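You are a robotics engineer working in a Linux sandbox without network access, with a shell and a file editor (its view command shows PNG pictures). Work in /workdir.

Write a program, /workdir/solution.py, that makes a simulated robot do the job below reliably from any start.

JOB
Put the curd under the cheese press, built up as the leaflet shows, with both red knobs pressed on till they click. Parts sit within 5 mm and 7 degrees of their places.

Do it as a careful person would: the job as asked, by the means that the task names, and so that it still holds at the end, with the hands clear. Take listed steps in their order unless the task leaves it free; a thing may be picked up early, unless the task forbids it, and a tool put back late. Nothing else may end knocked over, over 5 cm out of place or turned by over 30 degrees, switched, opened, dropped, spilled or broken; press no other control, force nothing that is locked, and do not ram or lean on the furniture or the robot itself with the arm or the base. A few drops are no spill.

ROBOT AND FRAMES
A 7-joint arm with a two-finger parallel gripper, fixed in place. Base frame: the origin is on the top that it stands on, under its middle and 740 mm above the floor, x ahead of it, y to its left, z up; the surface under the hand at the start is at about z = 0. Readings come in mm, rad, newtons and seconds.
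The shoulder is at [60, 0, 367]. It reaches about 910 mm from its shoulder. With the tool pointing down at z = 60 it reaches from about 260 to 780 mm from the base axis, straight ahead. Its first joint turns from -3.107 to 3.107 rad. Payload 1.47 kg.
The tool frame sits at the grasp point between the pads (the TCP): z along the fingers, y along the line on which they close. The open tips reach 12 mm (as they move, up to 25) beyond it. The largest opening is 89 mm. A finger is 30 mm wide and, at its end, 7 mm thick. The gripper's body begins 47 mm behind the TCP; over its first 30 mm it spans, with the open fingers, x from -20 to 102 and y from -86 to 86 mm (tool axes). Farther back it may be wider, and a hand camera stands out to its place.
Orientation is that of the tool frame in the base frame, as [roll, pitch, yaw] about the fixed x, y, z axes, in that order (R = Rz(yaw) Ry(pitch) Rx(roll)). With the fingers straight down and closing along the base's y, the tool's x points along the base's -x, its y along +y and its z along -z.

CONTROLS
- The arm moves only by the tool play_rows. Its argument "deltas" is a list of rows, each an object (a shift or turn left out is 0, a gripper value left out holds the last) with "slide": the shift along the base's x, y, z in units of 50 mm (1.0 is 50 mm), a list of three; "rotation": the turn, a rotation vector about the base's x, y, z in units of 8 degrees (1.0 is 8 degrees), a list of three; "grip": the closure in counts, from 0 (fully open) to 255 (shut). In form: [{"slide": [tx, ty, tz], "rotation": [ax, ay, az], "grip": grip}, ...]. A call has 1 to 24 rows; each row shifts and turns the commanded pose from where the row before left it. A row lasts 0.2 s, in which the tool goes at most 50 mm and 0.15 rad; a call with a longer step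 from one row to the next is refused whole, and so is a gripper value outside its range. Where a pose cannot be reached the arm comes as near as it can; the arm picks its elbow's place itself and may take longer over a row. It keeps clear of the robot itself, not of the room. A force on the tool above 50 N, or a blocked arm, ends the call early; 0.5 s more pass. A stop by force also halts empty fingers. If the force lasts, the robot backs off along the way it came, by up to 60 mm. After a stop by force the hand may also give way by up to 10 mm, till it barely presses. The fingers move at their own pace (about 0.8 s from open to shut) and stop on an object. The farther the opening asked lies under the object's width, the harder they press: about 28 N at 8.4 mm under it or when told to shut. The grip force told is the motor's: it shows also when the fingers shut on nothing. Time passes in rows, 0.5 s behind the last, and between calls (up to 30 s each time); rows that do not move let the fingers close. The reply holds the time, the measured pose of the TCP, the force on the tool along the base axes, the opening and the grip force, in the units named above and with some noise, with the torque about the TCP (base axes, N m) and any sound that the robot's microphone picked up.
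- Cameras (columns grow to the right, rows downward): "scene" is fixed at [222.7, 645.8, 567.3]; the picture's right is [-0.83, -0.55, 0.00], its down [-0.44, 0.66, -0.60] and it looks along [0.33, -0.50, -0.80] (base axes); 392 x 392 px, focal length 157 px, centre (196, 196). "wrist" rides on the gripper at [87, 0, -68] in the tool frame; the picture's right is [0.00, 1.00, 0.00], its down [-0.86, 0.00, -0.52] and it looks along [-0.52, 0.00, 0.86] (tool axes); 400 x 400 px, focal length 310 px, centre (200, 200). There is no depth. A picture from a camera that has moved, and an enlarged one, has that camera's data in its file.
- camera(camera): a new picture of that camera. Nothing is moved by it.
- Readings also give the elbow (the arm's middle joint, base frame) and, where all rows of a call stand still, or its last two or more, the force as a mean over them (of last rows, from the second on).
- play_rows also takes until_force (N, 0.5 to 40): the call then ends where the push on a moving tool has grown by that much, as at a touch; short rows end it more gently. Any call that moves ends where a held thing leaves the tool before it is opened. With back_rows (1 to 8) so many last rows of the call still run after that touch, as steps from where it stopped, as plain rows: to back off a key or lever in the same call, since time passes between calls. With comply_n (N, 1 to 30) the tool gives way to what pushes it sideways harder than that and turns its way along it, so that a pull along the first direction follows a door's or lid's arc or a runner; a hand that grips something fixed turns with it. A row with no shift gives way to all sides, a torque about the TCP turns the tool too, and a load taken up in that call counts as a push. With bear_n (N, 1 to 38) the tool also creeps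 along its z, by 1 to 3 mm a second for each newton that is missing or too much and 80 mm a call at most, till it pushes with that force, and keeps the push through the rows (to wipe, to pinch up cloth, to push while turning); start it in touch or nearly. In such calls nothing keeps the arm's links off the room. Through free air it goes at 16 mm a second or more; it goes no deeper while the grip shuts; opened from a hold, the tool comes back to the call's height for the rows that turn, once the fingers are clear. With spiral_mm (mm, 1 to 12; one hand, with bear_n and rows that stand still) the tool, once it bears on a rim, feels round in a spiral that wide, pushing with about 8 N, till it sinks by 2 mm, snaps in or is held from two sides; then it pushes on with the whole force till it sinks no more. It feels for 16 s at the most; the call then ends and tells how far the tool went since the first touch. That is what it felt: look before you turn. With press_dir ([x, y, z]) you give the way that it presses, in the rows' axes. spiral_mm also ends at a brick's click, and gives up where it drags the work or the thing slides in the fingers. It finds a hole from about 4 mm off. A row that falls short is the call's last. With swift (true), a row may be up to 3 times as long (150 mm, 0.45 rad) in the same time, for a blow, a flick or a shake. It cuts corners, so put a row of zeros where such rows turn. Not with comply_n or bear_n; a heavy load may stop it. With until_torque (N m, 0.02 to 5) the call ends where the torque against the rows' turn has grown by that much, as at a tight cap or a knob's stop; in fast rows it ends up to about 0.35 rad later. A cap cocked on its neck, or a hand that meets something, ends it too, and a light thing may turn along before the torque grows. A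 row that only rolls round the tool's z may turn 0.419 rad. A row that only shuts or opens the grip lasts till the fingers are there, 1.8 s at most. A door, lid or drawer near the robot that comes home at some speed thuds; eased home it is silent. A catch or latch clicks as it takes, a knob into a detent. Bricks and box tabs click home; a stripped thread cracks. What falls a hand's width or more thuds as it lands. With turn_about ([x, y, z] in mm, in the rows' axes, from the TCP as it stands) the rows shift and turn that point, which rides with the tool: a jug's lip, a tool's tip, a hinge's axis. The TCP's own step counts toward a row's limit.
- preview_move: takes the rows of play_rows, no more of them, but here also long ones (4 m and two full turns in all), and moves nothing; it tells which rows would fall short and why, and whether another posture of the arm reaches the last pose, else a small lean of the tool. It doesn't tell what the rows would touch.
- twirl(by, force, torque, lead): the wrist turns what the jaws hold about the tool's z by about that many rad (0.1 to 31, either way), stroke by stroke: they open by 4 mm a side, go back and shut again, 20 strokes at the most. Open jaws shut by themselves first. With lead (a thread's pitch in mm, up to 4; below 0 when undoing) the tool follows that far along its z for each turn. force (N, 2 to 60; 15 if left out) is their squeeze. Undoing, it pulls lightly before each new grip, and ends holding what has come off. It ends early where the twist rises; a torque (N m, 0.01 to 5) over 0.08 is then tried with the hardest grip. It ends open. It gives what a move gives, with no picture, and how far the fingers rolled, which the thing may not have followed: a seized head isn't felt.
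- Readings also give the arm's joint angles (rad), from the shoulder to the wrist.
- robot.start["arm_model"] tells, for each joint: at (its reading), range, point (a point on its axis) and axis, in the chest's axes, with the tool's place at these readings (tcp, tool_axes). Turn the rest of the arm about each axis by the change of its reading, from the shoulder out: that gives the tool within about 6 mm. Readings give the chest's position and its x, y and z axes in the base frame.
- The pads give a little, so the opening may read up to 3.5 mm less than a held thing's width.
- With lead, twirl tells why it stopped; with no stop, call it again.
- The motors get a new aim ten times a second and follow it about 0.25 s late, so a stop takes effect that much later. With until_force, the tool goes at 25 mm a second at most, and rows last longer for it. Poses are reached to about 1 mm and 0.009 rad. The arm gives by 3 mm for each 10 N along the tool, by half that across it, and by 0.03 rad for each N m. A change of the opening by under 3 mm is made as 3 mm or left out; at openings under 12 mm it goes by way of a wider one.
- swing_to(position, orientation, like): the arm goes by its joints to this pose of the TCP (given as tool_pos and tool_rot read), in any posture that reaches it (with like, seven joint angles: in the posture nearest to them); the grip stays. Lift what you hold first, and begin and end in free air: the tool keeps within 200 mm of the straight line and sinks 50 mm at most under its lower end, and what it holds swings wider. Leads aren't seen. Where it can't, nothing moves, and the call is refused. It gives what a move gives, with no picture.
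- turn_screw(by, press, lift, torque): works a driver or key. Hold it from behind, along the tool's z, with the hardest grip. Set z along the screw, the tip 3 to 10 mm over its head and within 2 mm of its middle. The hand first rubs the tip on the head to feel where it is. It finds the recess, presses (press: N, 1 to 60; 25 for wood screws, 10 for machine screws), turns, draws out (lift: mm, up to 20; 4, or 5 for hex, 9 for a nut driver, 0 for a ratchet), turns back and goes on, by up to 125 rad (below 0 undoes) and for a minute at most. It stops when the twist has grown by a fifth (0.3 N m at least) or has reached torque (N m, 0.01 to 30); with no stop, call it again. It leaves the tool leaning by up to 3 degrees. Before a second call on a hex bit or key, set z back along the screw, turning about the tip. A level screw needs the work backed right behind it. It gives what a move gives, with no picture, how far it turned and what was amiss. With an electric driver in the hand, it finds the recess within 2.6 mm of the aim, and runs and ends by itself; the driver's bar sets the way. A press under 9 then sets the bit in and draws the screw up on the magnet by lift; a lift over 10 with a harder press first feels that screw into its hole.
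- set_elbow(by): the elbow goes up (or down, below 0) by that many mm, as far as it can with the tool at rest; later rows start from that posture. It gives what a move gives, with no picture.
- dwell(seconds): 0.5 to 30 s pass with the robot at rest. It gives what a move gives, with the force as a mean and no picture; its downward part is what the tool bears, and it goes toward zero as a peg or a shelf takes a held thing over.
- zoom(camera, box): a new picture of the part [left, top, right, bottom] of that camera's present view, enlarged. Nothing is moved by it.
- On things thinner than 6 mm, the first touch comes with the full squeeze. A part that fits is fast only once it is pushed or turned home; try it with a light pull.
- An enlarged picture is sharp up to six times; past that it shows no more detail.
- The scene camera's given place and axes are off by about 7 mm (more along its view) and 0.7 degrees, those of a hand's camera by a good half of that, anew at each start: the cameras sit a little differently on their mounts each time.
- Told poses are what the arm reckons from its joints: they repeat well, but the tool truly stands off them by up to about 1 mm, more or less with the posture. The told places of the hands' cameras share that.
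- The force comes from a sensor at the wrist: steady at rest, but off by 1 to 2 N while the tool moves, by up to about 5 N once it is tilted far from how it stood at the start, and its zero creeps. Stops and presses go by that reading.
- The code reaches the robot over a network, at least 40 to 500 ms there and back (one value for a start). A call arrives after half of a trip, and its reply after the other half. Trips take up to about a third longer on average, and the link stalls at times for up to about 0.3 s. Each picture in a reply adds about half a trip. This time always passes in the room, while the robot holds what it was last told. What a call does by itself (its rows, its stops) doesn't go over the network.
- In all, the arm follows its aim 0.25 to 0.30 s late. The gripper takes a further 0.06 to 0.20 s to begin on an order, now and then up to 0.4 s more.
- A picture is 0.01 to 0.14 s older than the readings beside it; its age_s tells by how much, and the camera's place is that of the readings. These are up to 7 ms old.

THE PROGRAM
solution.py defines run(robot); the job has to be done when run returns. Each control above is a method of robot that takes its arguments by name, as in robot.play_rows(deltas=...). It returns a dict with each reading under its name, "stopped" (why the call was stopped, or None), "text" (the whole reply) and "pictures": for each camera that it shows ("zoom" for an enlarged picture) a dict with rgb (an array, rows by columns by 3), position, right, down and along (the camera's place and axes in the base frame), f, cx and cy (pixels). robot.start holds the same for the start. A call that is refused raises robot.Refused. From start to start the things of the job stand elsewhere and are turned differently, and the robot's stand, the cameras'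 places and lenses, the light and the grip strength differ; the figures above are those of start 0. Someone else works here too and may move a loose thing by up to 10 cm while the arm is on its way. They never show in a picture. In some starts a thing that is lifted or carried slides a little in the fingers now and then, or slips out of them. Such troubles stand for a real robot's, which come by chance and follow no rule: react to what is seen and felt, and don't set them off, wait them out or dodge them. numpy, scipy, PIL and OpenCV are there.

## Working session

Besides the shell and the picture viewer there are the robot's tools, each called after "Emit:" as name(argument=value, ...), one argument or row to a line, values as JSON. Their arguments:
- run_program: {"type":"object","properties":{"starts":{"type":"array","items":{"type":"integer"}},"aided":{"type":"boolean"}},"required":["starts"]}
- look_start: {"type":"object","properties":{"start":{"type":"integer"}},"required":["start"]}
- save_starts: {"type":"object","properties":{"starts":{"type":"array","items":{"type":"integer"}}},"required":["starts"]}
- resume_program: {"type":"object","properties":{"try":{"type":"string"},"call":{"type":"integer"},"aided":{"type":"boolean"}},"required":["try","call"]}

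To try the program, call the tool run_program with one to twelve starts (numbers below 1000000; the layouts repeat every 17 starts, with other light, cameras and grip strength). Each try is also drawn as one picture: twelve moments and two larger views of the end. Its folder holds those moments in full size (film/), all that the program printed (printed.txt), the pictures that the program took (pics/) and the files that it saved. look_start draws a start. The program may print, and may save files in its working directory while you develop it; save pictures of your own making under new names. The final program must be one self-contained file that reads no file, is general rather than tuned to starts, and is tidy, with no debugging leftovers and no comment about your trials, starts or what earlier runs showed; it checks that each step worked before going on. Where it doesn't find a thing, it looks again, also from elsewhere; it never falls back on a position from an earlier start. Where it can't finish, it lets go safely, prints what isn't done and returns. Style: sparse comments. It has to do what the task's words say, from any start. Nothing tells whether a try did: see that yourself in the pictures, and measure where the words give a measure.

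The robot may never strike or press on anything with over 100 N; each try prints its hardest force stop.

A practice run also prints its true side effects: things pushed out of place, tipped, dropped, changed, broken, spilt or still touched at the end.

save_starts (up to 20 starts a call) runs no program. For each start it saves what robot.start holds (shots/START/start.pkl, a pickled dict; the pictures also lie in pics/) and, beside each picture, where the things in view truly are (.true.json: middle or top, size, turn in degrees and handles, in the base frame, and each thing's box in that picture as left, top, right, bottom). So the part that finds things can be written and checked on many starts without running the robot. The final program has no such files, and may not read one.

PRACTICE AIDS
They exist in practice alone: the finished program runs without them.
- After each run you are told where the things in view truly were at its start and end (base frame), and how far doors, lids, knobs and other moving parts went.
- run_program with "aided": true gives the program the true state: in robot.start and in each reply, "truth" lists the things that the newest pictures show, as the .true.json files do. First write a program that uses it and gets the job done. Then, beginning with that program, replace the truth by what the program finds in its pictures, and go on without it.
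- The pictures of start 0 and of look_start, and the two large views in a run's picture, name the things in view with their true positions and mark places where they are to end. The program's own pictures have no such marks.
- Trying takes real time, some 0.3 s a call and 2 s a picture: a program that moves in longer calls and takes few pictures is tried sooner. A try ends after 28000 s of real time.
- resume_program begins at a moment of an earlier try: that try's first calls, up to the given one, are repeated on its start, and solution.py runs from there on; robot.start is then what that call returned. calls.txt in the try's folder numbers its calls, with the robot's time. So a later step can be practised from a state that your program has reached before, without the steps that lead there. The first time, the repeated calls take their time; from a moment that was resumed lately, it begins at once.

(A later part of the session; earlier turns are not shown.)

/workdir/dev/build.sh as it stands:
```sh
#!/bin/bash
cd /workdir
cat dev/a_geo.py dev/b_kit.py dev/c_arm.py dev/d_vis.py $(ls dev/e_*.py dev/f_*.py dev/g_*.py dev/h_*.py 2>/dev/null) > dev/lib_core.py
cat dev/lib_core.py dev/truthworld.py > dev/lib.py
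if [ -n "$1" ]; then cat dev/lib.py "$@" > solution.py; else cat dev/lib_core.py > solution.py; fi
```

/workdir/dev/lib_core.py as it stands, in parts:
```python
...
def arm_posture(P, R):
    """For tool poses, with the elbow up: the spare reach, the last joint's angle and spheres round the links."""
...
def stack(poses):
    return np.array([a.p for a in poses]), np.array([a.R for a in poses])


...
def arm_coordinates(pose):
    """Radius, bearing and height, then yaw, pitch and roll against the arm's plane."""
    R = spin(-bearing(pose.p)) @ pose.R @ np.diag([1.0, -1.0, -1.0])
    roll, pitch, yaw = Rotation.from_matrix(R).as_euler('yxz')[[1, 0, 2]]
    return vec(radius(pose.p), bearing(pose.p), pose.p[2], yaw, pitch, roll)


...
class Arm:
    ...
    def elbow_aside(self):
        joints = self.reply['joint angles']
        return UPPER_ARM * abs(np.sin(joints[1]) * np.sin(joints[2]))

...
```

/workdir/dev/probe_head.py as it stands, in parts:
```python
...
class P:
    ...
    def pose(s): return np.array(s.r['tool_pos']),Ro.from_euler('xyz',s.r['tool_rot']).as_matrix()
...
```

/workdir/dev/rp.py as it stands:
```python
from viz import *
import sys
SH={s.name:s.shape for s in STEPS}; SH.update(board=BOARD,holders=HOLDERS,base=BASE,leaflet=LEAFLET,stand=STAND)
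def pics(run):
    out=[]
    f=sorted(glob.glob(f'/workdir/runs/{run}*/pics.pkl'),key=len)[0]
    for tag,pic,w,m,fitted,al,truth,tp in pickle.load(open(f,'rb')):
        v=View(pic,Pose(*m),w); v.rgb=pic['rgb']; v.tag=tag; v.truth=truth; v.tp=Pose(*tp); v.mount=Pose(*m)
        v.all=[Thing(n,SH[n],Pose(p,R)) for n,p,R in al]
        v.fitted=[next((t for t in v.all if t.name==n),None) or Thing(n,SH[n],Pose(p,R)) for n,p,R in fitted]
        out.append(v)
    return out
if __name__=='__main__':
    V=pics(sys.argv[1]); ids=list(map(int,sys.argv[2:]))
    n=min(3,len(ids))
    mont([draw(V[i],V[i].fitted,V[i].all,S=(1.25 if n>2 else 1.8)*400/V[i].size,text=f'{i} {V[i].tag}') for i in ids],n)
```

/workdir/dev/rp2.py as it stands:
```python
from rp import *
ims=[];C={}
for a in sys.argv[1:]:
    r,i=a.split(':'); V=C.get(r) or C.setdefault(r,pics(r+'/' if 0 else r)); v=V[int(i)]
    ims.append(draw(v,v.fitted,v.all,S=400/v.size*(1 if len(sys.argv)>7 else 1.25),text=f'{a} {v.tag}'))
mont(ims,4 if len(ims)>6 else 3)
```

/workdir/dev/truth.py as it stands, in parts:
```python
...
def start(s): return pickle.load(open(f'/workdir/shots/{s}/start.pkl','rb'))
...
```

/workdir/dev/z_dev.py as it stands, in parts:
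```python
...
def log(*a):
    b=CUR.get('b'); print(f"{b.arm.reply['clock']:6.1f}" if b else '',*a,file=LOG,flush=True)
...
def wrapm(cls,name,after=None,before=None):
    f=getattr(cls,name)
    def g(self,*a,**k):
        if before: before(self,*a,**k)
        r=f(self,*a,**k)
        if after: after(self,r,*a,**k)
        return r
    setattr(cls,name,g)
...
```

```bash
cd /workdir; f(){ grep -v "^ *File\|^    [a-z~^]\|^  *[~^]" runs/027_start$1/log.txt | awk "/PICK $2/{p=1} p" | cut -c1-$4 | head -$3; }; echo 83; f 83 "tie bar" 48 215; echo 84; f 84 "second knob" 16 170
```

```text
83
 540.3 PICK tie bar #342
 548.8   confirm True pic51 like 0.84 err[ 0.3 -0.  -1.1] tilt 0.0/0
 551.2   steer 1 [ 0.4 -0.  -0.5] rot [-0.2  0.4 -0.1]
 557.0   picked #353 direct=True cost 7 pitch 7 aside -1 width 28.1 force [ 0.1 -0.2 -1. ]
 567.7   held True pic52 like 0.74 err[ 0.1 -0.6 -1.6] tilt 0.6/0 like 0.00 err[-0.1  0.1 -1.5] tilt 0.0/0 like 0.00 err[-0.5 -0.5 -1.6] tilt 0.3/0 d [-0.1  0.2  0.5] [ 0.1  0.5 -0. ] guides [0. 0. 0.] [0. 0. 0.]
 569.2   held True pic53 like 0.77 err[ 0.4 -0.7 -1.6] tilt 0.7/0 like 0.00 err[-0.1  0.1 -1.5] tilt 0.0/0 like 0.00 err[-0.5 -0.5 -1.6] tilt 0.3/0 d [ 0.2  0.  -0.1] [0.  0.1 0. ] guides [0. 0. 0.] [0. 0. 0.]
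 572.9   steer 3 [ 0.5 -0.4 -0.5] rot [-0.1  0.1  0.2]
 572.9    # 367 play_rows stopped in row 19: touch  F [0.4, 0.1, -0.5] w 28.1
 577.4   inserted [ 0.4 -1.1 -0. ] [ 0.4  0.1 -0.5]
 580.5   offset 1.0 pic54 like 0.75 err[ 0.1  0.  -1.1] tilt 0.2/0 off [-0.9 -0.1  0.4]
 580.5 PICK first knob #370
 591.9   confirm True pic55 like 0.78 err[-0.3 -0.1 -0.8] tilt 180.0/180
 616.0   confirm True pic56 like 0.81 err[-0.2  0.4 -1. ] tilt 180.0/180
 623.7   steer 2 [-0.2  0.   0.3] rot [0.3 0.  0.2]
 629.6   picked #396 direct=False cost 37 pitch 158 aside -8 width 25.1 force [ 0.6  0.2 -0.7]
 661.2   held True pic57 like 0.76 err[ 0.6 -0.1 -0.4] tilt 90.1/90 d [-0.4  0.1  0.1] [ 0.3  0.1 -0.1] guides
 662.3    # 418 play_rows stopped in row 13: touch  F [0.4, -0.1, 0.2] w 25.1
 668.7   set aside at [-364.9 -183.8   27. ] 90
 668.7 PICK first knob #420
 679.8   confirm True pic58 like 0.68 err[-1.1  0.1 -0.8] tilt 92.9/90
 694.4   confirm True pic59 like 0.81 err[-1.3  0.2 -0.8] tilt 90.1/90
 703.3   steer 0 [-0.5 -0.1  0.5] rot [-0.2 -0.1  0.3]
 709.1   picked #439 direct=False cost 19 pitch 53 aside 0 width 25.7 force [-0.2  0.3 -1.4]
 721.5   UNTANGLE [-0.2  1.1 -0.9  1.9  0.3  0.7  1.7] [ 194.9 -502.6   72.7]
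 732.6   untangled [-0.8 -0.  -0.5  1.6 -0.   1.5  0. ]
 741.0   held True pic60 like 0.82 err[-1.1 -0.2 -1.6] tilt 14.2/14 d [0.2 0.5 0.7] [0.3 0.3 0.3] guides
 742.1    # 461 play_rows stopped in row 14: touch  F [0.1, -0.2, -0.1] w 25.7
 748.6   set aside at [-172.5 -172.4   17.3] 15
 748.6 PICK first knob #463
 756.2   confirm True pic61 like 0.76 err[-0.3 -0.3 -0.4] tilt 0.0/0
 761.1   confirm True pic62 like 0.77 err[-0.4 -0.3 -0.6] tilt 0.0/0
 765.7   steer 2 [-0.4  0.1 -0.4] rot [ 0.1  0.1 -0.4]
 771.6   picked #479 direct=True cost 10 pitch 0 aside 0 width 25.1 force [ 0.9 -0.1 -0.7]
 781.0   held True pic63 like 0.72 err[-0.4  0.3 -0.5] tilt 0.2/0 like 0.06 err[-7.1 -7.9 -1.5] tilt 0.0/5 d [-0.4  0.2  0.5] [ 0.1 -0.1  0. ] guides [0. 0. 0.]
 782.5   held True pic64 like 0.77 err[-0.6  0.1 -1.3] tilt 0.2/0 like 0.01 err[-7.1 -7.9 -1.5] tilt 0.0/5 d [-0.3 -0.1 -0.4] [-0.  -0.1 -0. ] guides [0. 0. 0.]
 786.3   steer 3 [-0.8  0.2 -0. ] rot [ 0.  -0.3 -0.1]
 786.3    # 492 play_rows stopped in row 10: touch  F [0.2, 0.1, 0.5] w 25.1
 789.0    # 493 play_rows stopped in row 6: touch  F [0.4, -0.4, 0.1] w 25.1
 792.1   held True pic65 like 0.73 err[-0.4 -0.  -0.7] tilt 0.4/1 like 0.08 err[-7.1 -6.9 -1.5] tilt 0.0/5 d [0.  0.1 0.4] [0. 0. 0.] guides [0. 0. 0.]
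 793.4   held True pic66 like 0.74 err[-0.3 -0.3 -0.5] tilt 0.3/1 like 0.00 err[-7.1 -6.9 -1.5] tilt 0.0/5 d [-0.1  0.2 -0. ] [0.1 0.  0. ] guides [0. 0. 0.]
 797.2   steer 3 [-0.9 -0.3  0.8] rot [ 0.1  0.3 -0.1]
 797.2    # 502 play_rows stopped in row 11: touch  F [0.2, -0.2, 0.5] w 25.1
 799.9    # 503 play_rows stopped in row 6: touch  F [0.5, -0.4, -0.6] w 25.1
 803.1   held True pic67 like 0.77 err[-0.6 -0.6 -0.7] tilt 0.9/1 like 0.08 err[-8.1 -6.9 -1.5] tilt 0.0/5 d [-0.  -0.1  0.1] [-0.1 -0.  -0. ] guides [0. 0. 0.]
 804.4   held True pic68 like 0.71 err[ 0.3 -0.4 -0.6] tilt 0.2/0 like 0.00 err[-8.1 -6.9 -1.5] tilt 0.0/5 d [ 0.2 -0.1  0.1] [0.  0.1 0. ] guides [0. 0. 0.]
 805.5   steer 0 [-0.1 -0.4  0. ] rot [-0.  -0.2 -0.1]
 805.5    # 509 play_rows stopped in row 11: touch  F [0.2, 0.0, 0.3] w 25.1
 808.2    # 510 play_rows stopped in row 6: touch  F [0.8, -0.5, 0.4] w 25.1
84
 584.5 PICK second knob #385
 604.2   confirm True pic60 like 0.92 err[ 0.2 -0.2 -0.7] tilt 0.0/0
 628.8   confirm True pic61 like 0.82 err[ 0.2 -0.  -0.9] tilt 0.0/0
 634.5   steer 1 [-0.2 -0.1 -0.4] rot [-0.1 -0.2  0.4]
 640.1   picked #417 direct=True cost 18 pitch -15 aside 0 width 25.2 force [-0.7 -0.8  0.2]
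 640.1   TROUBLE #417 no free way for the arm ['carry', 'go', 'route_to', 'find_route']
 644.3   held True pic62 like 0.71 err[-0.5  0.3 -0.5] tilt 0.1/0 d [-0.2  0.1 -0.4] [ 0.  0. -0.] guides
 645.2    # 422 play_rows stopped in row 12: touch  F [-1.0, -0.7, 1.2] w 25.2
 651.0   set aside at [-159.3   37.7   13.1] 0
 651.0 PICK second knob #424
 669.2   confirm True pic63 like 0.91 err[ 0.5  0.2 -0.3] tilt 0.0/0
 691.3   confirm True pic64 like 0.82 err[ 0.2 -0.1 -0.7] tilt 0.0/0
 696.5   steer 0 [-0.2  0.   0.5] rot [-0.1 -0.3 -0. ]
 702.1   picked #453 direct=True cost 19 pitch -15 aside 0 width 26.0 force [-0.9 -0.5  0.6]
 702.1   TROUBLE #453 no free way for the arm ['carry', 'go', 'route_to', 'find_route']
 706.3   held True pic65 like 0.79 err[-0.3  0.1 -0.9] tilt 0.1/0 d [-0.4  0.2  0.1] [ 0.   0.2 -0. ] guides
```

```bash
cd /workdir; grep -n "knob\|TROUBLE\|thud\|picked" runs/027_start77/log.txt | tail -14 | cut -c1-200; grep -B4 -A6 "TROUBLE" runs/027_start71/log.txt | cut -c1-170
```

```text
85: 407.6   picked #272 direct=True cost 9 pitch -7 aside 0 width 46.8 force [ 0.4  0.2 -2.4]
95: 440.2   picked #296 direct=True cost 9 pitch 0 aside 0 width 37.6 force [ 0.2  0.2 -1.6]
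105: 471.2   picked #320 direct=True cost 6 pitch 0 aside 0 width 28.1 force [ 0.2  0.2 -1.1]
112: 492.1 PICK first knob #337
116: 516.9   picked #356 direct=True cost 13 pitch -15 aside 0 width 25.9 force [ 0.1  0.3 -0.6]
127: 562.2 PICK second knob #396
131: 584.8   picked #411 direct=True cost 12 pitch 15 aside 0 width 25.6 force [ 0.1 -0.4 -0.6]
132: 584.8    # 412 play_rows stopped in row 6: the held thing left the tool {'heard': 'thud'} F [0.3, -0.3, -0.8] w 0.0
133: 586.7   TROUBLE #412 stopped in row 6: the held thing left the tool; the commanded pose is now the measured one ['insert', 'carry', 'go', 'check']
134: 586.7   SEEK second knob
135: 586.7    # 413 play_rows  {'heard': 'thud'} F [0.3, -0.2, -0.7] w 88.7
136: 714.9   TROUBLE #515 it was not found ['seek', 'g', 'g', 'seek']
137: 714.9   SEEK second knob
138: 847.4   TROUBLE #620 it was not found ['seek', 'g', 'g', 'seek']
 589.8   offset 2.0 pic58 like 0.78 err[ 0.3 -0.4  0.8] tilt 0.2/0 off [-0.9 -0.6  1.7]
 589.8 PICK second knob #394
 604.6   confirm True pic59 like 0.66 err[-0.3 -0.4 -1. ] tilt 88.2/90
 614.4   confirm True pic60 like 0.78 err[-0.4 -0.2 -1.3] tilt 89.1/90
 614.4   TROUBLE #410 there is no way to take it ['g', 'pick', 'approach', 'plan']
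 614.4   SEEK second knob
 677.9   confirm True pic61 like 0.75 err[ 0.2 -0.3 -0.8] tilt 90.2/90
 677.9   found second knob [219.2 569.7  12.2]
 677.9 PICK second knob #452
 686.7   confirm True pic62 like 0.48 err[ 5.4 -0.  -0.2] tilt 92.8/90
 698.1   confirm True pic63 like 0.73 err[ 0.3 -0.4 -0.8] tilt 90.0/90
```

```bash
cd /workdir/dev; cat > t_x.py <<'E'
from t_b import *
V=pics('027_start83')
for i in range(54,64): print(i,V[i].tag,V[i].tp.p,[t['centre'] for t in V[i].truth if 'tie' in t['name']])
E
python t_x.py; sed -n 396,462p ../runs/027_start83/calls.txt | awk '{printf "%s %s %s; ", $1,$2,substr($4,1,5)}'; ls ../runs/027_start83/film; python rp2.py 027_start83:55 027_start83:56 027_start83:57 027_start83:59 027_start83:60 027_start83:63
```

```text
54 placed [ 360.4 -334.3  377.8] [[349.0, -335.0, 274.0]]
55 confirm [ 738.9 -334.6   78.7] [[349.0, -335.0, 274.0]]
56 confirm [ 733.6 -346.6  109.8] [[349.0, -335.0, 274.0]]
57 held [ -28.2 -515.6   74.1] [[349.0, -335.0, 274.0]]
58 confirm [  -5.4 -507.9  109.5] [[349.0, -335.0, 274.0]]
59 confirm [  59.6 -525.6  109.2] [[349.0, -335.0, 274.0]]
60 held [ 189.8 -505.2   74.5] [[363.0, -320.0, 274.0]]
61 confirm [ 173.  -499.1  109.1] [[363.0, -320.0, 274.0]]
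62 confirm [ 180.1 -508.6  129. ] [[363.0, -320.0, 274.0]]
63 held [ 255.1 -334.5  347.3] [[363.0, -320.0, 274.0]]
396 629.6 play_; 397 632.0 play_; 398 634.0 play_; 399 636.0 play_; 400 637.9 play_; 401 639.8 play_; 402 641.7 play_; 403 643.5 play_; 404 645.4 play_; 405 647.3 play_; 406 649.2 play_; 407 650.1 set_e; 408 652.0 play_; 409 653.2 set_e; 410 655.1 play_; 411 656.1 set_e; 412 658.0 play_; 413 659.0 set_e; 414 660.2 play_; 415 661.2 set_e; 416 661.3 zoom; 417 662.3 play_; 418 665.6 play_; 419 666.9 play_; 420 668.7 play_; 421 670.6 play_; 422 671.6 set_e; 423 673.6 play_; 424 674.6 set_e; 425 676.5 play_; 426 677.7 set_e; 427 678.9 set_e; 428 679.8 play_; 429 679.9 zoom; 430 687.9 play_; 431 689.8 play_; 432 691.7 play_; 433 693.4 play_; 434 694.4 set_e; 435 694.5 zoom; 436 703.3 play_; 437 706.2 play_; 438 707.5 play_; 439 709.1 play_; 440 711.0 play_; 441 712.9 play_; 442 714.8 play_; 443 716.8 play_; 444 717.8 set_e; 445 719.6 play_; 446 721.5 play_; 447 723.4 play_; 448 725.1 set_e; 449 726.0 set_e; 450 728.0 play_; 451 729.9 play_; 452 731.3 play_; 453 732.6 swing; 454 734.5 play_; 455 736.4 play_; 456 738.3 play_; 457 739.5 set_e; 458 741.0 play_; 459 741.1 zoom; 460 742.1 play_; 461 745.4 play_; 462 746.7 play_; 00_0s.png
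01_73s.png
02_124s.png
03_198s.png
04_314s.png
05_484s.png
06_666s.png
07_866s.png
08_1066s.png
09_1313s.png
10_1623s.png
11_1851s.png
```

View /workdir/m.png

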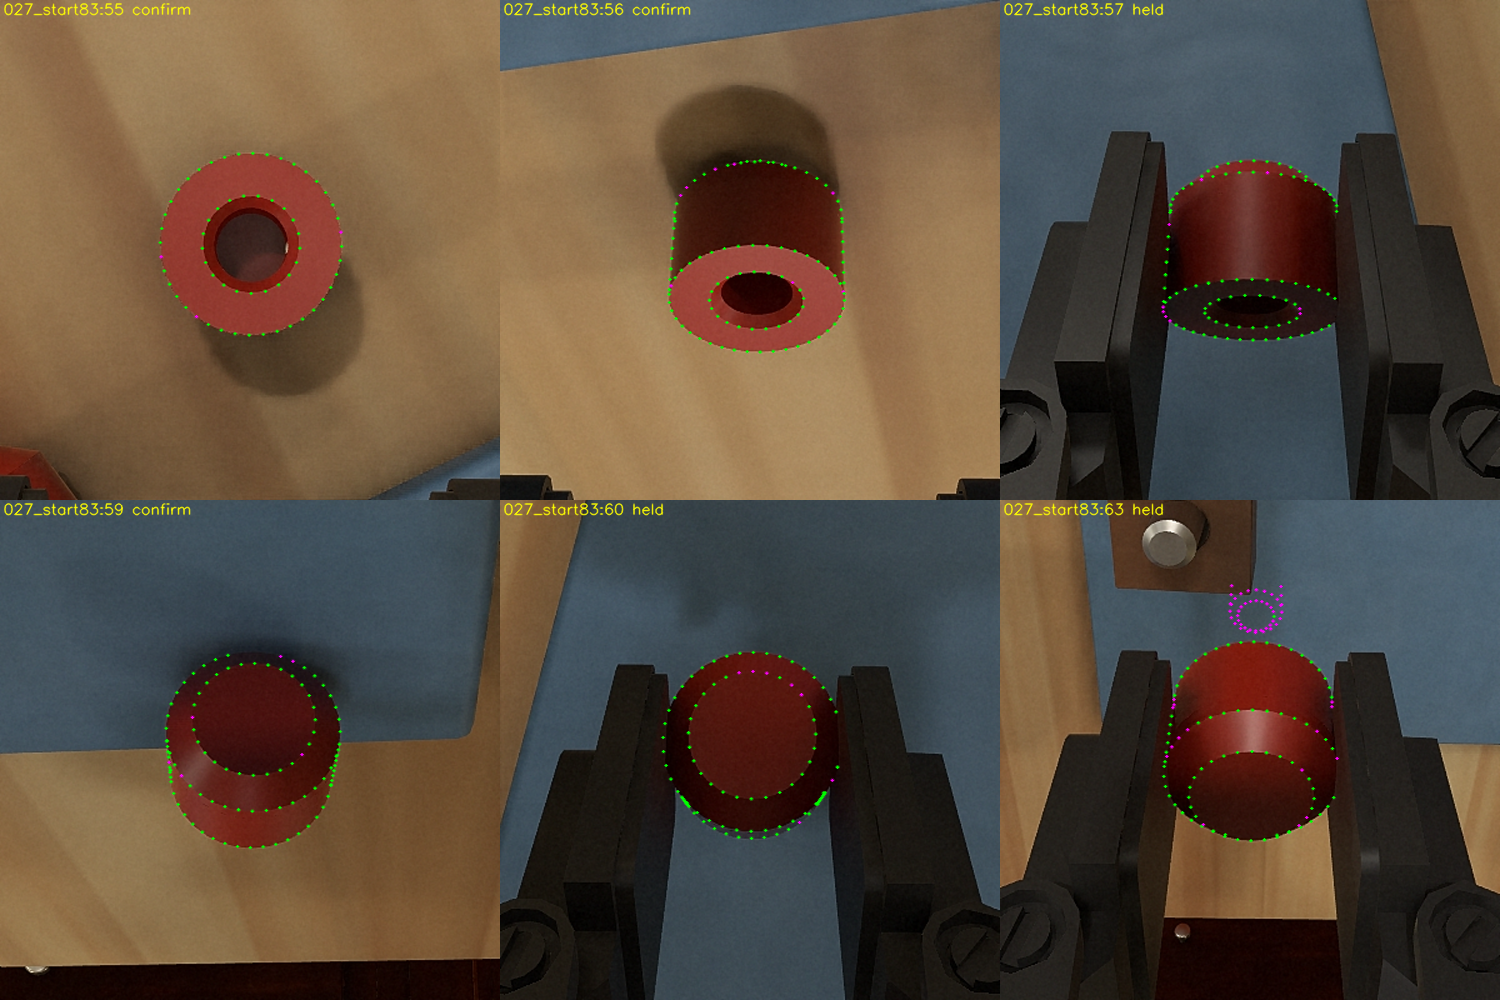

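```bash
cd /workdir/dev; cat z_trace.py; cat mkstate.py; cat kin0.py | head -40
```

```text
_f=Arm.follow
def follow(s,poses,**o):
    if o or len(poses)<8: return _f(s,poses,**o)
    for i in range(0,len(poses),4):
        st=_f(s,poses[i:i+4]); m=arm_posture(*stack([s.pose]))
        log('     j',np.round(s.reply['joint angles'],2).tolist(),'p',s.pose.p.round(),'ac',np.round(arm_coordinates(s.pose)[3:],2).tolist(),'elbow',np.round(s.reply['elbow']),m[2][0,2].round(),'spare',m[0].round(),st)
        if st: raise SystemError
    return None
Arm.follow=follow
wrapm(Builder,'pick',lambda *a:1/0)
import pickle,glob,sys
st=pickle.load(open(glob.glob(f'/workdir/runs/{sys.argv[1]}*/states.pkl')[0],'rb'))
if len(sys.argv)>2: open('/workdir/dev/state_lit.py','w').write(f'STATE={st[int(sys.argv[2])]!r}\n')
else: print({k:v['done'] for k,v in st.items()})
import sys; sys.path.insert(0,'/workdir/dev')
from truth import *
from scipy.spatial.transform import Rotation as Ro
import cv2
def frames(am,q):
    Rs=[];ts=[];R=np.eye(3);t=np.zeros(3)
    for i in range(7):
        a=np.array(am['axis'][i]);a/=np.linalg.norm(a);p=np.array(am['point'][i])
        r=Ro.from_rotvec(a*(q[i]-am['at'][i])).as_matrix()
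        t=R@(p-r@p)+t; R=R@r; Rs.append(R);ts.append(t)
    return Rs,ts
if __name__=='__main__':
  np.set_printoptions(suppress=True,precision=3)
  for s in (0,1,7):
    d=start(s); am=d['arm_model']; Rs,ts=frames(am,np.zeros(7))
    for i in range(7): print(Rs[i]@am['point'][i]+ts[i],Rs[i]@am['axis'][i])
    print(Rs[6]@am['tcp']+ts[6]); print(Rs[6]@np.array(am['tool_axes']).T)
```

```bash
cd /workdir/dev; cat > z_trace.py <<'E'
_n=Arm.note
def note(s,r):
    _n(s,r)
    if 'b' in CUR:
        m=arm_posture(*stack([s.pose]))
        log('  j',CUR['n'],np.round(r['joint angles'],2).tolist(),'p',s.pose.p.round().tolist(),'ac',np.round(arm_coordinates(s.pose)[3:],2).tolist(),'elb',np.round(r['elbow']).tolist(),m[2][0,2].round().tolist(),'aside',round(s.elbow_aside()),'sp',m[0].round(),'tw',m[1].round(2).tolist(),[(k,v) for k,v in r.items() if k.startswith('joints allow')] if CUR['n']==2 else '',[l[:200] for l in r['text'].split('\n') if 'short' in l or 'limit' in l or 'reach' in l])
    return r
Arm.note=note
wrapm(Builder,'set_aside',lambda *a:1/0)
E
python mkstate.py 027_start83 420; ./build.sh dev/state_lit.py dev/z_dev.py dev/z_trace.py; python -c "
from kin0 import *
am=start(0)['arm_model']; print(am['range'])"; python kin0.py | head -11
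```

```text
[[-3.05433, 3.05433], [-2.02458, 2.05949], [-3.05433, 3.05433], [-0.05236, 3.15905], [-3.05433, 3.05433], [-1.65806, 3.10669], [-3.05433, 3.05433]]
[60.  0.  0.] [0. 0. 1.]
[60. -0.  0.] [-0.  1.  0.]
[ 60.017   0.011 293.041] [-0. -0.  1.]
[112.509   0.025 292.991] [-0.  1. -0.]
[ 34.888   0.014 635.447] [-0. -0.  1.]
[ 34.888   0.014 635.447] [-0.  1. -0.]
[-41.091  -0.074 732.445] [-0.  0.  1.]
[-41.119  -0.139 882.245]
[[-1.  0. -0.]
 [-0. -1.  0.]
 [-0.  0.  1.]]
```

Emit:
resume_program(
  try="runs/027_start83",
  call=420,
  aided=true,
)

```text
start 83: the program ran to its end; ended at 751 s after 51 calls; force stops 0; side effects: none; picture: runs/028_start83/film.png
truly, at the start (base frame, mm): cheese press base middle [350.0, -335.0, 42.0], turned 0.0 degrees; guide rod middle [145.0, -270.0, 143.0], turned 0.0 degrees; guide rod middle [555.0, -270.0, 143.0], turned 0.0 degrees; whey dish middle [11.0, -276.0, 24.0], turned 135.0 degrees; draining rack middle [-3.0, -530.0, 27.0], turned 149.0 degrees; curd hoop middle [305.0, -473.0, 52.0], turned 3.0 degrees; press follower middle [149.0, -545.0, 44.0], turned -175.0 degrees; pressing bar middle [685.0, -375.0, 62.0], turned 90.0 degrees; large iron weight middle [564.0, -454.0, 25.0], turned -48.0 degrees; medium iron weight middle [510.0, -317.0, 23.0], turned 178.0 degrees; small iron weight middle [601.0, -228.0, 18.0], turned -167.0 degrees; top tie bar middle [500.0, -525.0, 31.0], turned 0.0 degrees; rod end knob middle [784.0, -358.0, 10.0], turned 151.0 degrees; rod end knob middle [762.0, -304.0, 13.0], turned -79.0 degrees
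truly, at the end (base frame, mm): cheese press base middle [350.0, -335.0, 42.0], turned 0.0 degrees; guide rod middle [262.0, -327.0, 164.0], turned 14.0 degrees; guide rod middle [452.0, -327.0, 164.0], turned -16.0 degrees; pressing bar middle [359.0, -325.0, 219.0], turned 0.0 degrees; large iron weight middle [359.0, -325.0, 208.0], turned -39.0 degrees; medium iron weight middle [358.0, -325.0, 228.0], turned 119.0 degrees; small iron weight middle [358.0, -325.0, 245.0], turned -169.0 degrees; top tie bar middle [363.0, -320.0, 274.0], turned 0.0 degrees; rod end knob middle [181.0, -510.0, 24.0], turned 25.0 degrees; rod end knob middle [762.0, -304.0, 13.0], turned -79.0 degrees; dairy board middle [350.0, -395.0, 17.0], turned 0.0 degrees
FAILED at 11 ZeroDivisionError('division by zero') None
off 2 1 2 4 11/t5 11/t5 13 13 13 13 20/t4 clicks 0
```

```bash
cd /workdir; grep -v "^ *File\|^    [a-z~^]\|^  *[~^]" runs/028*/log.txt | cut -c1-330 | sed 's/\.0\([],]\)/\1/g' | head -50
```

```text
 668.7 PICK first knob #0
 670.9   j 1 [-1.91, 0.7, -0.22, 1.96, 1.3, 1.03, -2.53] p [-77, -508, 86] ac [1.25, -0.83, 0.01] elb [-26, -211, 559] [-54, -194, 562] aside 42 sp [40.] tw [-2.47]  []
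 671.8   j 2 [-1.91, 0.7, -0.22, 1.96, 1.3, 1.03, -2.53] p [-77, -509, 86] ac [1.26, -0.83, 0.01] elb [-26, -211, 559] [-54, -194, 561] aside 42 sp [41.] tw [-2.47] [] ['out of reach, approached as far as the arm can: row 1']
 673.7   j 3 [-1.48, 0.5, -0.28, 2.19, 1.29, 0.36, -1.76] p [-41, -509, 98] ac [0.62, -0.41, 0] elb [62, -186, 599] [27, -178, 603] aside 39 sp [14.] tw [-1.56]  []
 674.7   j 4 [-1.48, 0.51, -0.28, 2.18, 1.29, 0.36, -1.77] p [-40, -510, 98] ac [0.62, -0.41, 0] elb [62, -187, 599] [27, -178, 603] aside 39 sp [14.] tw [-1.57]  ['out of reach, approached as far as the arm can: row 1']
 676.6   j 5 [-1.01, 0.64, -0.72, 2.05, 0.67, 0.68, -0.48] p [-8, -509, 110] ac [0.02, -0.02, 0] elb [141, -193, 579] [36, -181, 602] aside 116 sp [40.] tw [-0.03]  []
 677.8   j 6 [-1.26, 0.54, -0.44, 2.07, 0.4, 0.6, -0.31] p [-8, -509, 109] ac [0.02, -0.01, 0] elb [96, -189, 594] [36, -182, 601] aside 66 sp [40.] tw [-0.03]  ['out of reach, approached as far as the arm can: row 1']
 679.0   j 7 [-1.52, 0.49, -0.18, 2.08, 0.17, 0.56, -0.14] p [-8, -508, 110] ac [0.02, -0.01, 0] elb [60, -185, 600] [36, -182, 602] aside 26 sp [40.] tw [-0.03]  ['out of reach, approached as far as the arm can: row 1']
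 679.9   j 8 [-1.51, 0.5, -0.19, 2.07, 0.17, 0.58, -0.12] p [-7, -508, 109] ac [0.01, -0, 0] elb [61, -186, 599] [36, -183, 601] aside 27 sp [41.] tw [-0.01]  []
 679.9   confirm True pic0 like 0.71 err[-1.1 -0.4 -0.2] tilt 93.0/90
 687.3   j 10 [-1.51, 0.5, -0.19, 2.07, 0.17, 0.58, -0.12] p [-7, -509, 110] ac [0.01, -0, 0] elb [61, -186, 599] [36, -183, 601] aside 27 sp [41.] tw [-0.01]  []
 689.1   j 11 [-1.49, 0.62, -0.14, 1.82, -0.02, 0.92, -0.44] p [14, -515, 110] ac [0.49, 0.23, 0] elb [69, -213, 575] [49, -212, 576] aside 25 sp [59.] tw [-0.37]  []
 691.1   j 12 [-1.32, 0.73, -0.15, 1.68, -0.35, 1.1, -0.71] p [42, -523, 110] ac [1.08, 0.52, 0] elb [110, -228, 552] [90, -231, 552] aside 29 sp [68.] tw [-0.65]  []
 692.8   j 13 [-1.2, 0.71, -0.15, 1.78, -0.66, 1.04, -0.78] p [59, -526, 110] ac [1.48, 0.71, 0] elb [136, -218, 555] [115, -224, 556] aside 29 sp [64.] tw [-0.73]  []
 692.8   confirm True pic1 like 0.81 err[-0.8 -0.1 -0.8] tilt 90.1/90
 700.1   j 15 [-1.26, 0.75, -0.17, 1.8, -0.66, 0.94, -0.78] p [30, -524, 81] ac [1.5, 0.66, 0] elb [124, -229, 547] [100, -233, 548] aside 33 sp [58.] tw [-0.73]  []
 701.0   j 16 [-1.26, 0.74, -0.16, 1.81, -0.66, 0.94, -0.78] p [32, -524, 81] ac [1.5, 0.66, 0] elb [124, -228, 547] [100, -233, 548] aside 33 sp [58.] tw [-0.72]  []
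 701.9   j 17 [-1.26, 0.74, -0.16, 1.8, -0.66, 0.94, -0.78] p [32, -524, 81] ac [1.5, 0.66, 0] elb [124, -228, 547] [100, -233, 548] aside 33 sp [58.] tw [-0.73]  []
 701.9   steer 2 [-0.5 -0.1  0.2] rot [-0.2 -0.3  0.3]
 704.8   j 18 [-1.29, 0.82, -0.19, 1.81, -0.69, 0.84, -0.76] p [4, -521, 45] ac [1.55, 0.66, 0] elb [119, -242, 529] [88, -247, 531] aside 42 sp [53.] tw [-0.69]  []
 706.0   j 19 [-1.29, 0.82, -0.19, 1.81, -0.69, 0.84, -0.76] p [4, -521, 45] ac [1.55, 0.66, 0] elb [119, -242, 529] [88, -247, 531] aside 42 sp [53.] tw [-0.69]  []
 707.7   j 20 [-1.28, 0.74, -0.19, 1.84, -0.68, 0.88, -0.8] p [5, -521, 76] ac [1.55, 0.66, 0] elb [117, -230, 548] [88, -234, 549] aside 39 sp [55.] tw [-0.73]  []
 707.7   picked #20 direct=False cost 19 pitch 53 aside 0 width 25.7 force [ 0.4  0.1 -1.1]
 709.7   j 21 [-1.39, 0.77, -0.12, 1.71, -0.35, 0.98, -0.71] p [30, -523, 76] ac [1.1, 0.47, 0.01] elb [98, -238, 542] [80, -240, 542] aside 24 sp [62.] tw [-0.66]  []
 711.6   j 22 [-1.45, 0.71, -0.09, 1.78, -0.07, 0.86, -0.45] p [64, -523, 74] ac [0.54, 0.24, 0.01] elb [84, -229, 555] [71, -230, 556] aside 17 sp [56.] tw [-0.4]  []
 713.5   j 23 [-1.42, 0.6, -0.09, 2.01, 0.11, 0.53, -0.07] p [97, -522, 74] ac [-0.02, 0, 0.01] elb [88, -207, 579] [74, -209, 579] aside 15 sp [39.] tw [0]  []
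 715.3   j 24 [-1.04, 0.59, -0.33, 2.19, 0.18, 0.21, 0.53] p [130, -518, 74] ac [-0.58, -0.23, 0] elb [148, -185, 583] [87, -197, 588] aside 54 sp [23.] tw [0.97]  []
 716.3   j 25 [-1.05, 0.59, -0.33, 2.19, 0.18, 0.21, 0.53] p [131, -518, 74] ac [-0.58, -0.23, 0.01] elb [147, -185, 583] [87, -197, 588] aside 54 sp [23.] tw [0.96]  ['out of reach, approached as far as the arm can: row 1']
 718.2   j 26 [-0.44, 0.83, -0.79, 2.15, 0.28, 0.3, 1.24] p [156, -514, 75] ac [-1.14, -0.47, 0.01] elb [262, -137, 537] [118, -198, 582] aside 156 sp [27.] tw [2.09]  []
 720.1   j 27 [-0.25, 1.06, -0.92, 1.93, 0.31, 0.68, 1.65] p [192, -503, 72] ac [-1.54, -0.62, -0] elb [312, -107, 483] [162, -206, 556] aside 207 sp [50.] tw [2.38]  []
 720.1   UNTANGLE [-0.2  1.1 -0.9  1.9  0.3  0.7  1.6] [ 192.3 -503.1   71.8]
 722.0   j 28 [-0.14, 0.59, -1.06, 2.23, 0.13, 0.49, 1.25] p [189, -490, 175] ac [-1.14, -0.46, -0] elb [237, -71, 596] [111, -127, 631] aside 145 sp [39.] tw [1.85]  []
 723.3   j 29 [-0.47, 0.39, -0.74, 2.22, -0.36, 0.52, 1.6] p [189, -491, 175] ac [-1.13, -0.46, 0] elb [176, -99, 623] [111, -127, 631] aside 77 sp [38.] tw [1.86]  ['out of reach, approached as far as the arm can: row 1']
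 724.5   j 30 [-0.68, 0.34, -0.52, 2.21, -0.52, 0.56, 1.72] p [189, -491, 175] ac [-1.13, -0.46, 0] elb [153, -109, 628] [111, -127, 631] aside 50 sp [39.] tw [1.86]  ['out of reach, approached as far as the arm can: row 1']
 725.5   j 31 [-0.68, 0.34, -0.53, 2.21, -0.52, 0.56, 1.72] p [189, -491, 175] ac [-1.14, -0.46, 0] elb [153, -109, 628] [111, -128, 631] aside 50 sp [39.] tw [1.86]  ['out of reach, approached as far as the arm can: row 1']
 727.5   j 32 [-0.78, -0.04, -0.48, 2.21, -0.25, 0.78, 0.87] p [185, -475, 302] ac [-0.64, -0.25, 0.01] elb [69, -43, 661] [73, -41, 661] aside 5 sp [51.] tw [0.84]  []
 729.3   j 33 [-0.75, -0.08, -0.54, 1.83, -0.04, 1.31, 0.19] p [182, -459, 429] ac [-0.15, -0.06, 0.01] elb [58, -35, 663] [69, -32, 663] aside 12 sp [78.] tw [0.16]  []
 730.6   j 34 [-0.76, -0.02, -0.56, 1.65, -0, 1.51, 0.01] p [179, -455, 468] ac [-0, 0, 0.01] elb [70, -47, 661] [72, -47, 661] aside 3 sp [86.] tw [0]  []
 732.0   j 35 [-0.75, -0.02, -0.55, 1.66, -0.01, 1.5, 0.01] p [180, -454, 468] ac [0, -0, -0] elb [69, -46, 661] [72, -45, 661] aside 4 sp [86.] tw [-0]  []
 732.0   untangled [-0.8 -0.  -0.6  1.7 -0.   1.5  0. ]
 733.9   j 36 [-0.76, -0.11, -0.51, 2.08, -0.15, 1.01, 0.53] p [182, -467, 366] ac [-0.42, -0.17, 0.01] elb [52, -28, 663] [67, -23, 664] aside 16 sp [63.] tw [0.48]  []
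 735.8   j 37 [-0.75, 0.12, -0.48, 2.26, -0.46, 0.62, 1.38] p [185, -484, 239] ac [-0.93, -0.38, 0.01] elb [102, -73, 653] [88, -78, 653] aside 16 sp [42.] tw [1.42]  []
 737.7   j 38 [-0.63, 0.62, -0.54, 2.04, -0.47, 0.65, 2.06] p [188, -500, 113] ac [-1.44, -0.59, 0.01] elb [212, -144, 578] [145, -180, 589] aside 89 sp [46.] tw [2.29]  []
 738.8   j 39 [-0.78, 0.58, -0.38, 2.03, -0.61, 0.7, 2.15] p [188, -500, 113] ac [-1.44, -0.58, 0.01] elb [190, -156, 585] [145, -179, 589] aside 61 sp [46.] tw [2.28]  ['out of reach, approached as far as the arm can: row 1']
 739.8   j 40 [-0.78, 0.58, -0.38, 2.03, -0.61, 0.7, 2.15] p [188, -500, 113] ac [-1.44, -0.59, 0.01] elb [190, -156, 584] [145, -180, 589] aside 61 sp [46.] tw [2.29]  ['out of reach, approached as far as the arm can: row 1']
 741.1   j 41 [-0.77, 0.77, -0.38, 1.87, -0.52, 0.8, 2.26] p [189, -505, 74] ac [-1.6, -0.65, 0.01] elb [218, -179, 545] [165, -209, 551] aside 76 sp [46.] tw [2.42]  []
 742.2   j 42 [-0.96, 0.73, -0.17, 1.86, -0.7, 0.87, 2.37] p [189, -505, 74] ac [-1.6, -0.65, 0.01] elb [188, -197, 551] [165, -209, 551] aside 33 sp [46.] tw [2.42]  ['out of reach, approached as far as the arm can: row 1']
 743.2   j 43 [-0.96, 0.73, -0.17, 1.86, -0.7, 0.87, 2.37] p [189, -505, 74] ac [-1.6, -0.65, 0] elb [188, -197, 550] [166, -209, 551] aside 33 sp [46.] tw [2.42]  ['out of reach, approached as far as the arm can: row 1']
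 743.2   held True pic2 like 0.81 err[-1.1 -0.  -1.4] tilt 14.6/15 d [-0.4  0.5  1. ] [0.3 0.5 0.3] guides
 744.3   j 45 [-0.96, 0.74, -0.16, 1.85, -0.69, 0.87, 2.36] p [190, -506, 71] ac [-1.6, -0.64, 0] elb [188, -199, 548] [166, -210, 549] aside 33 sp [47.] tw [2.41]  []
```

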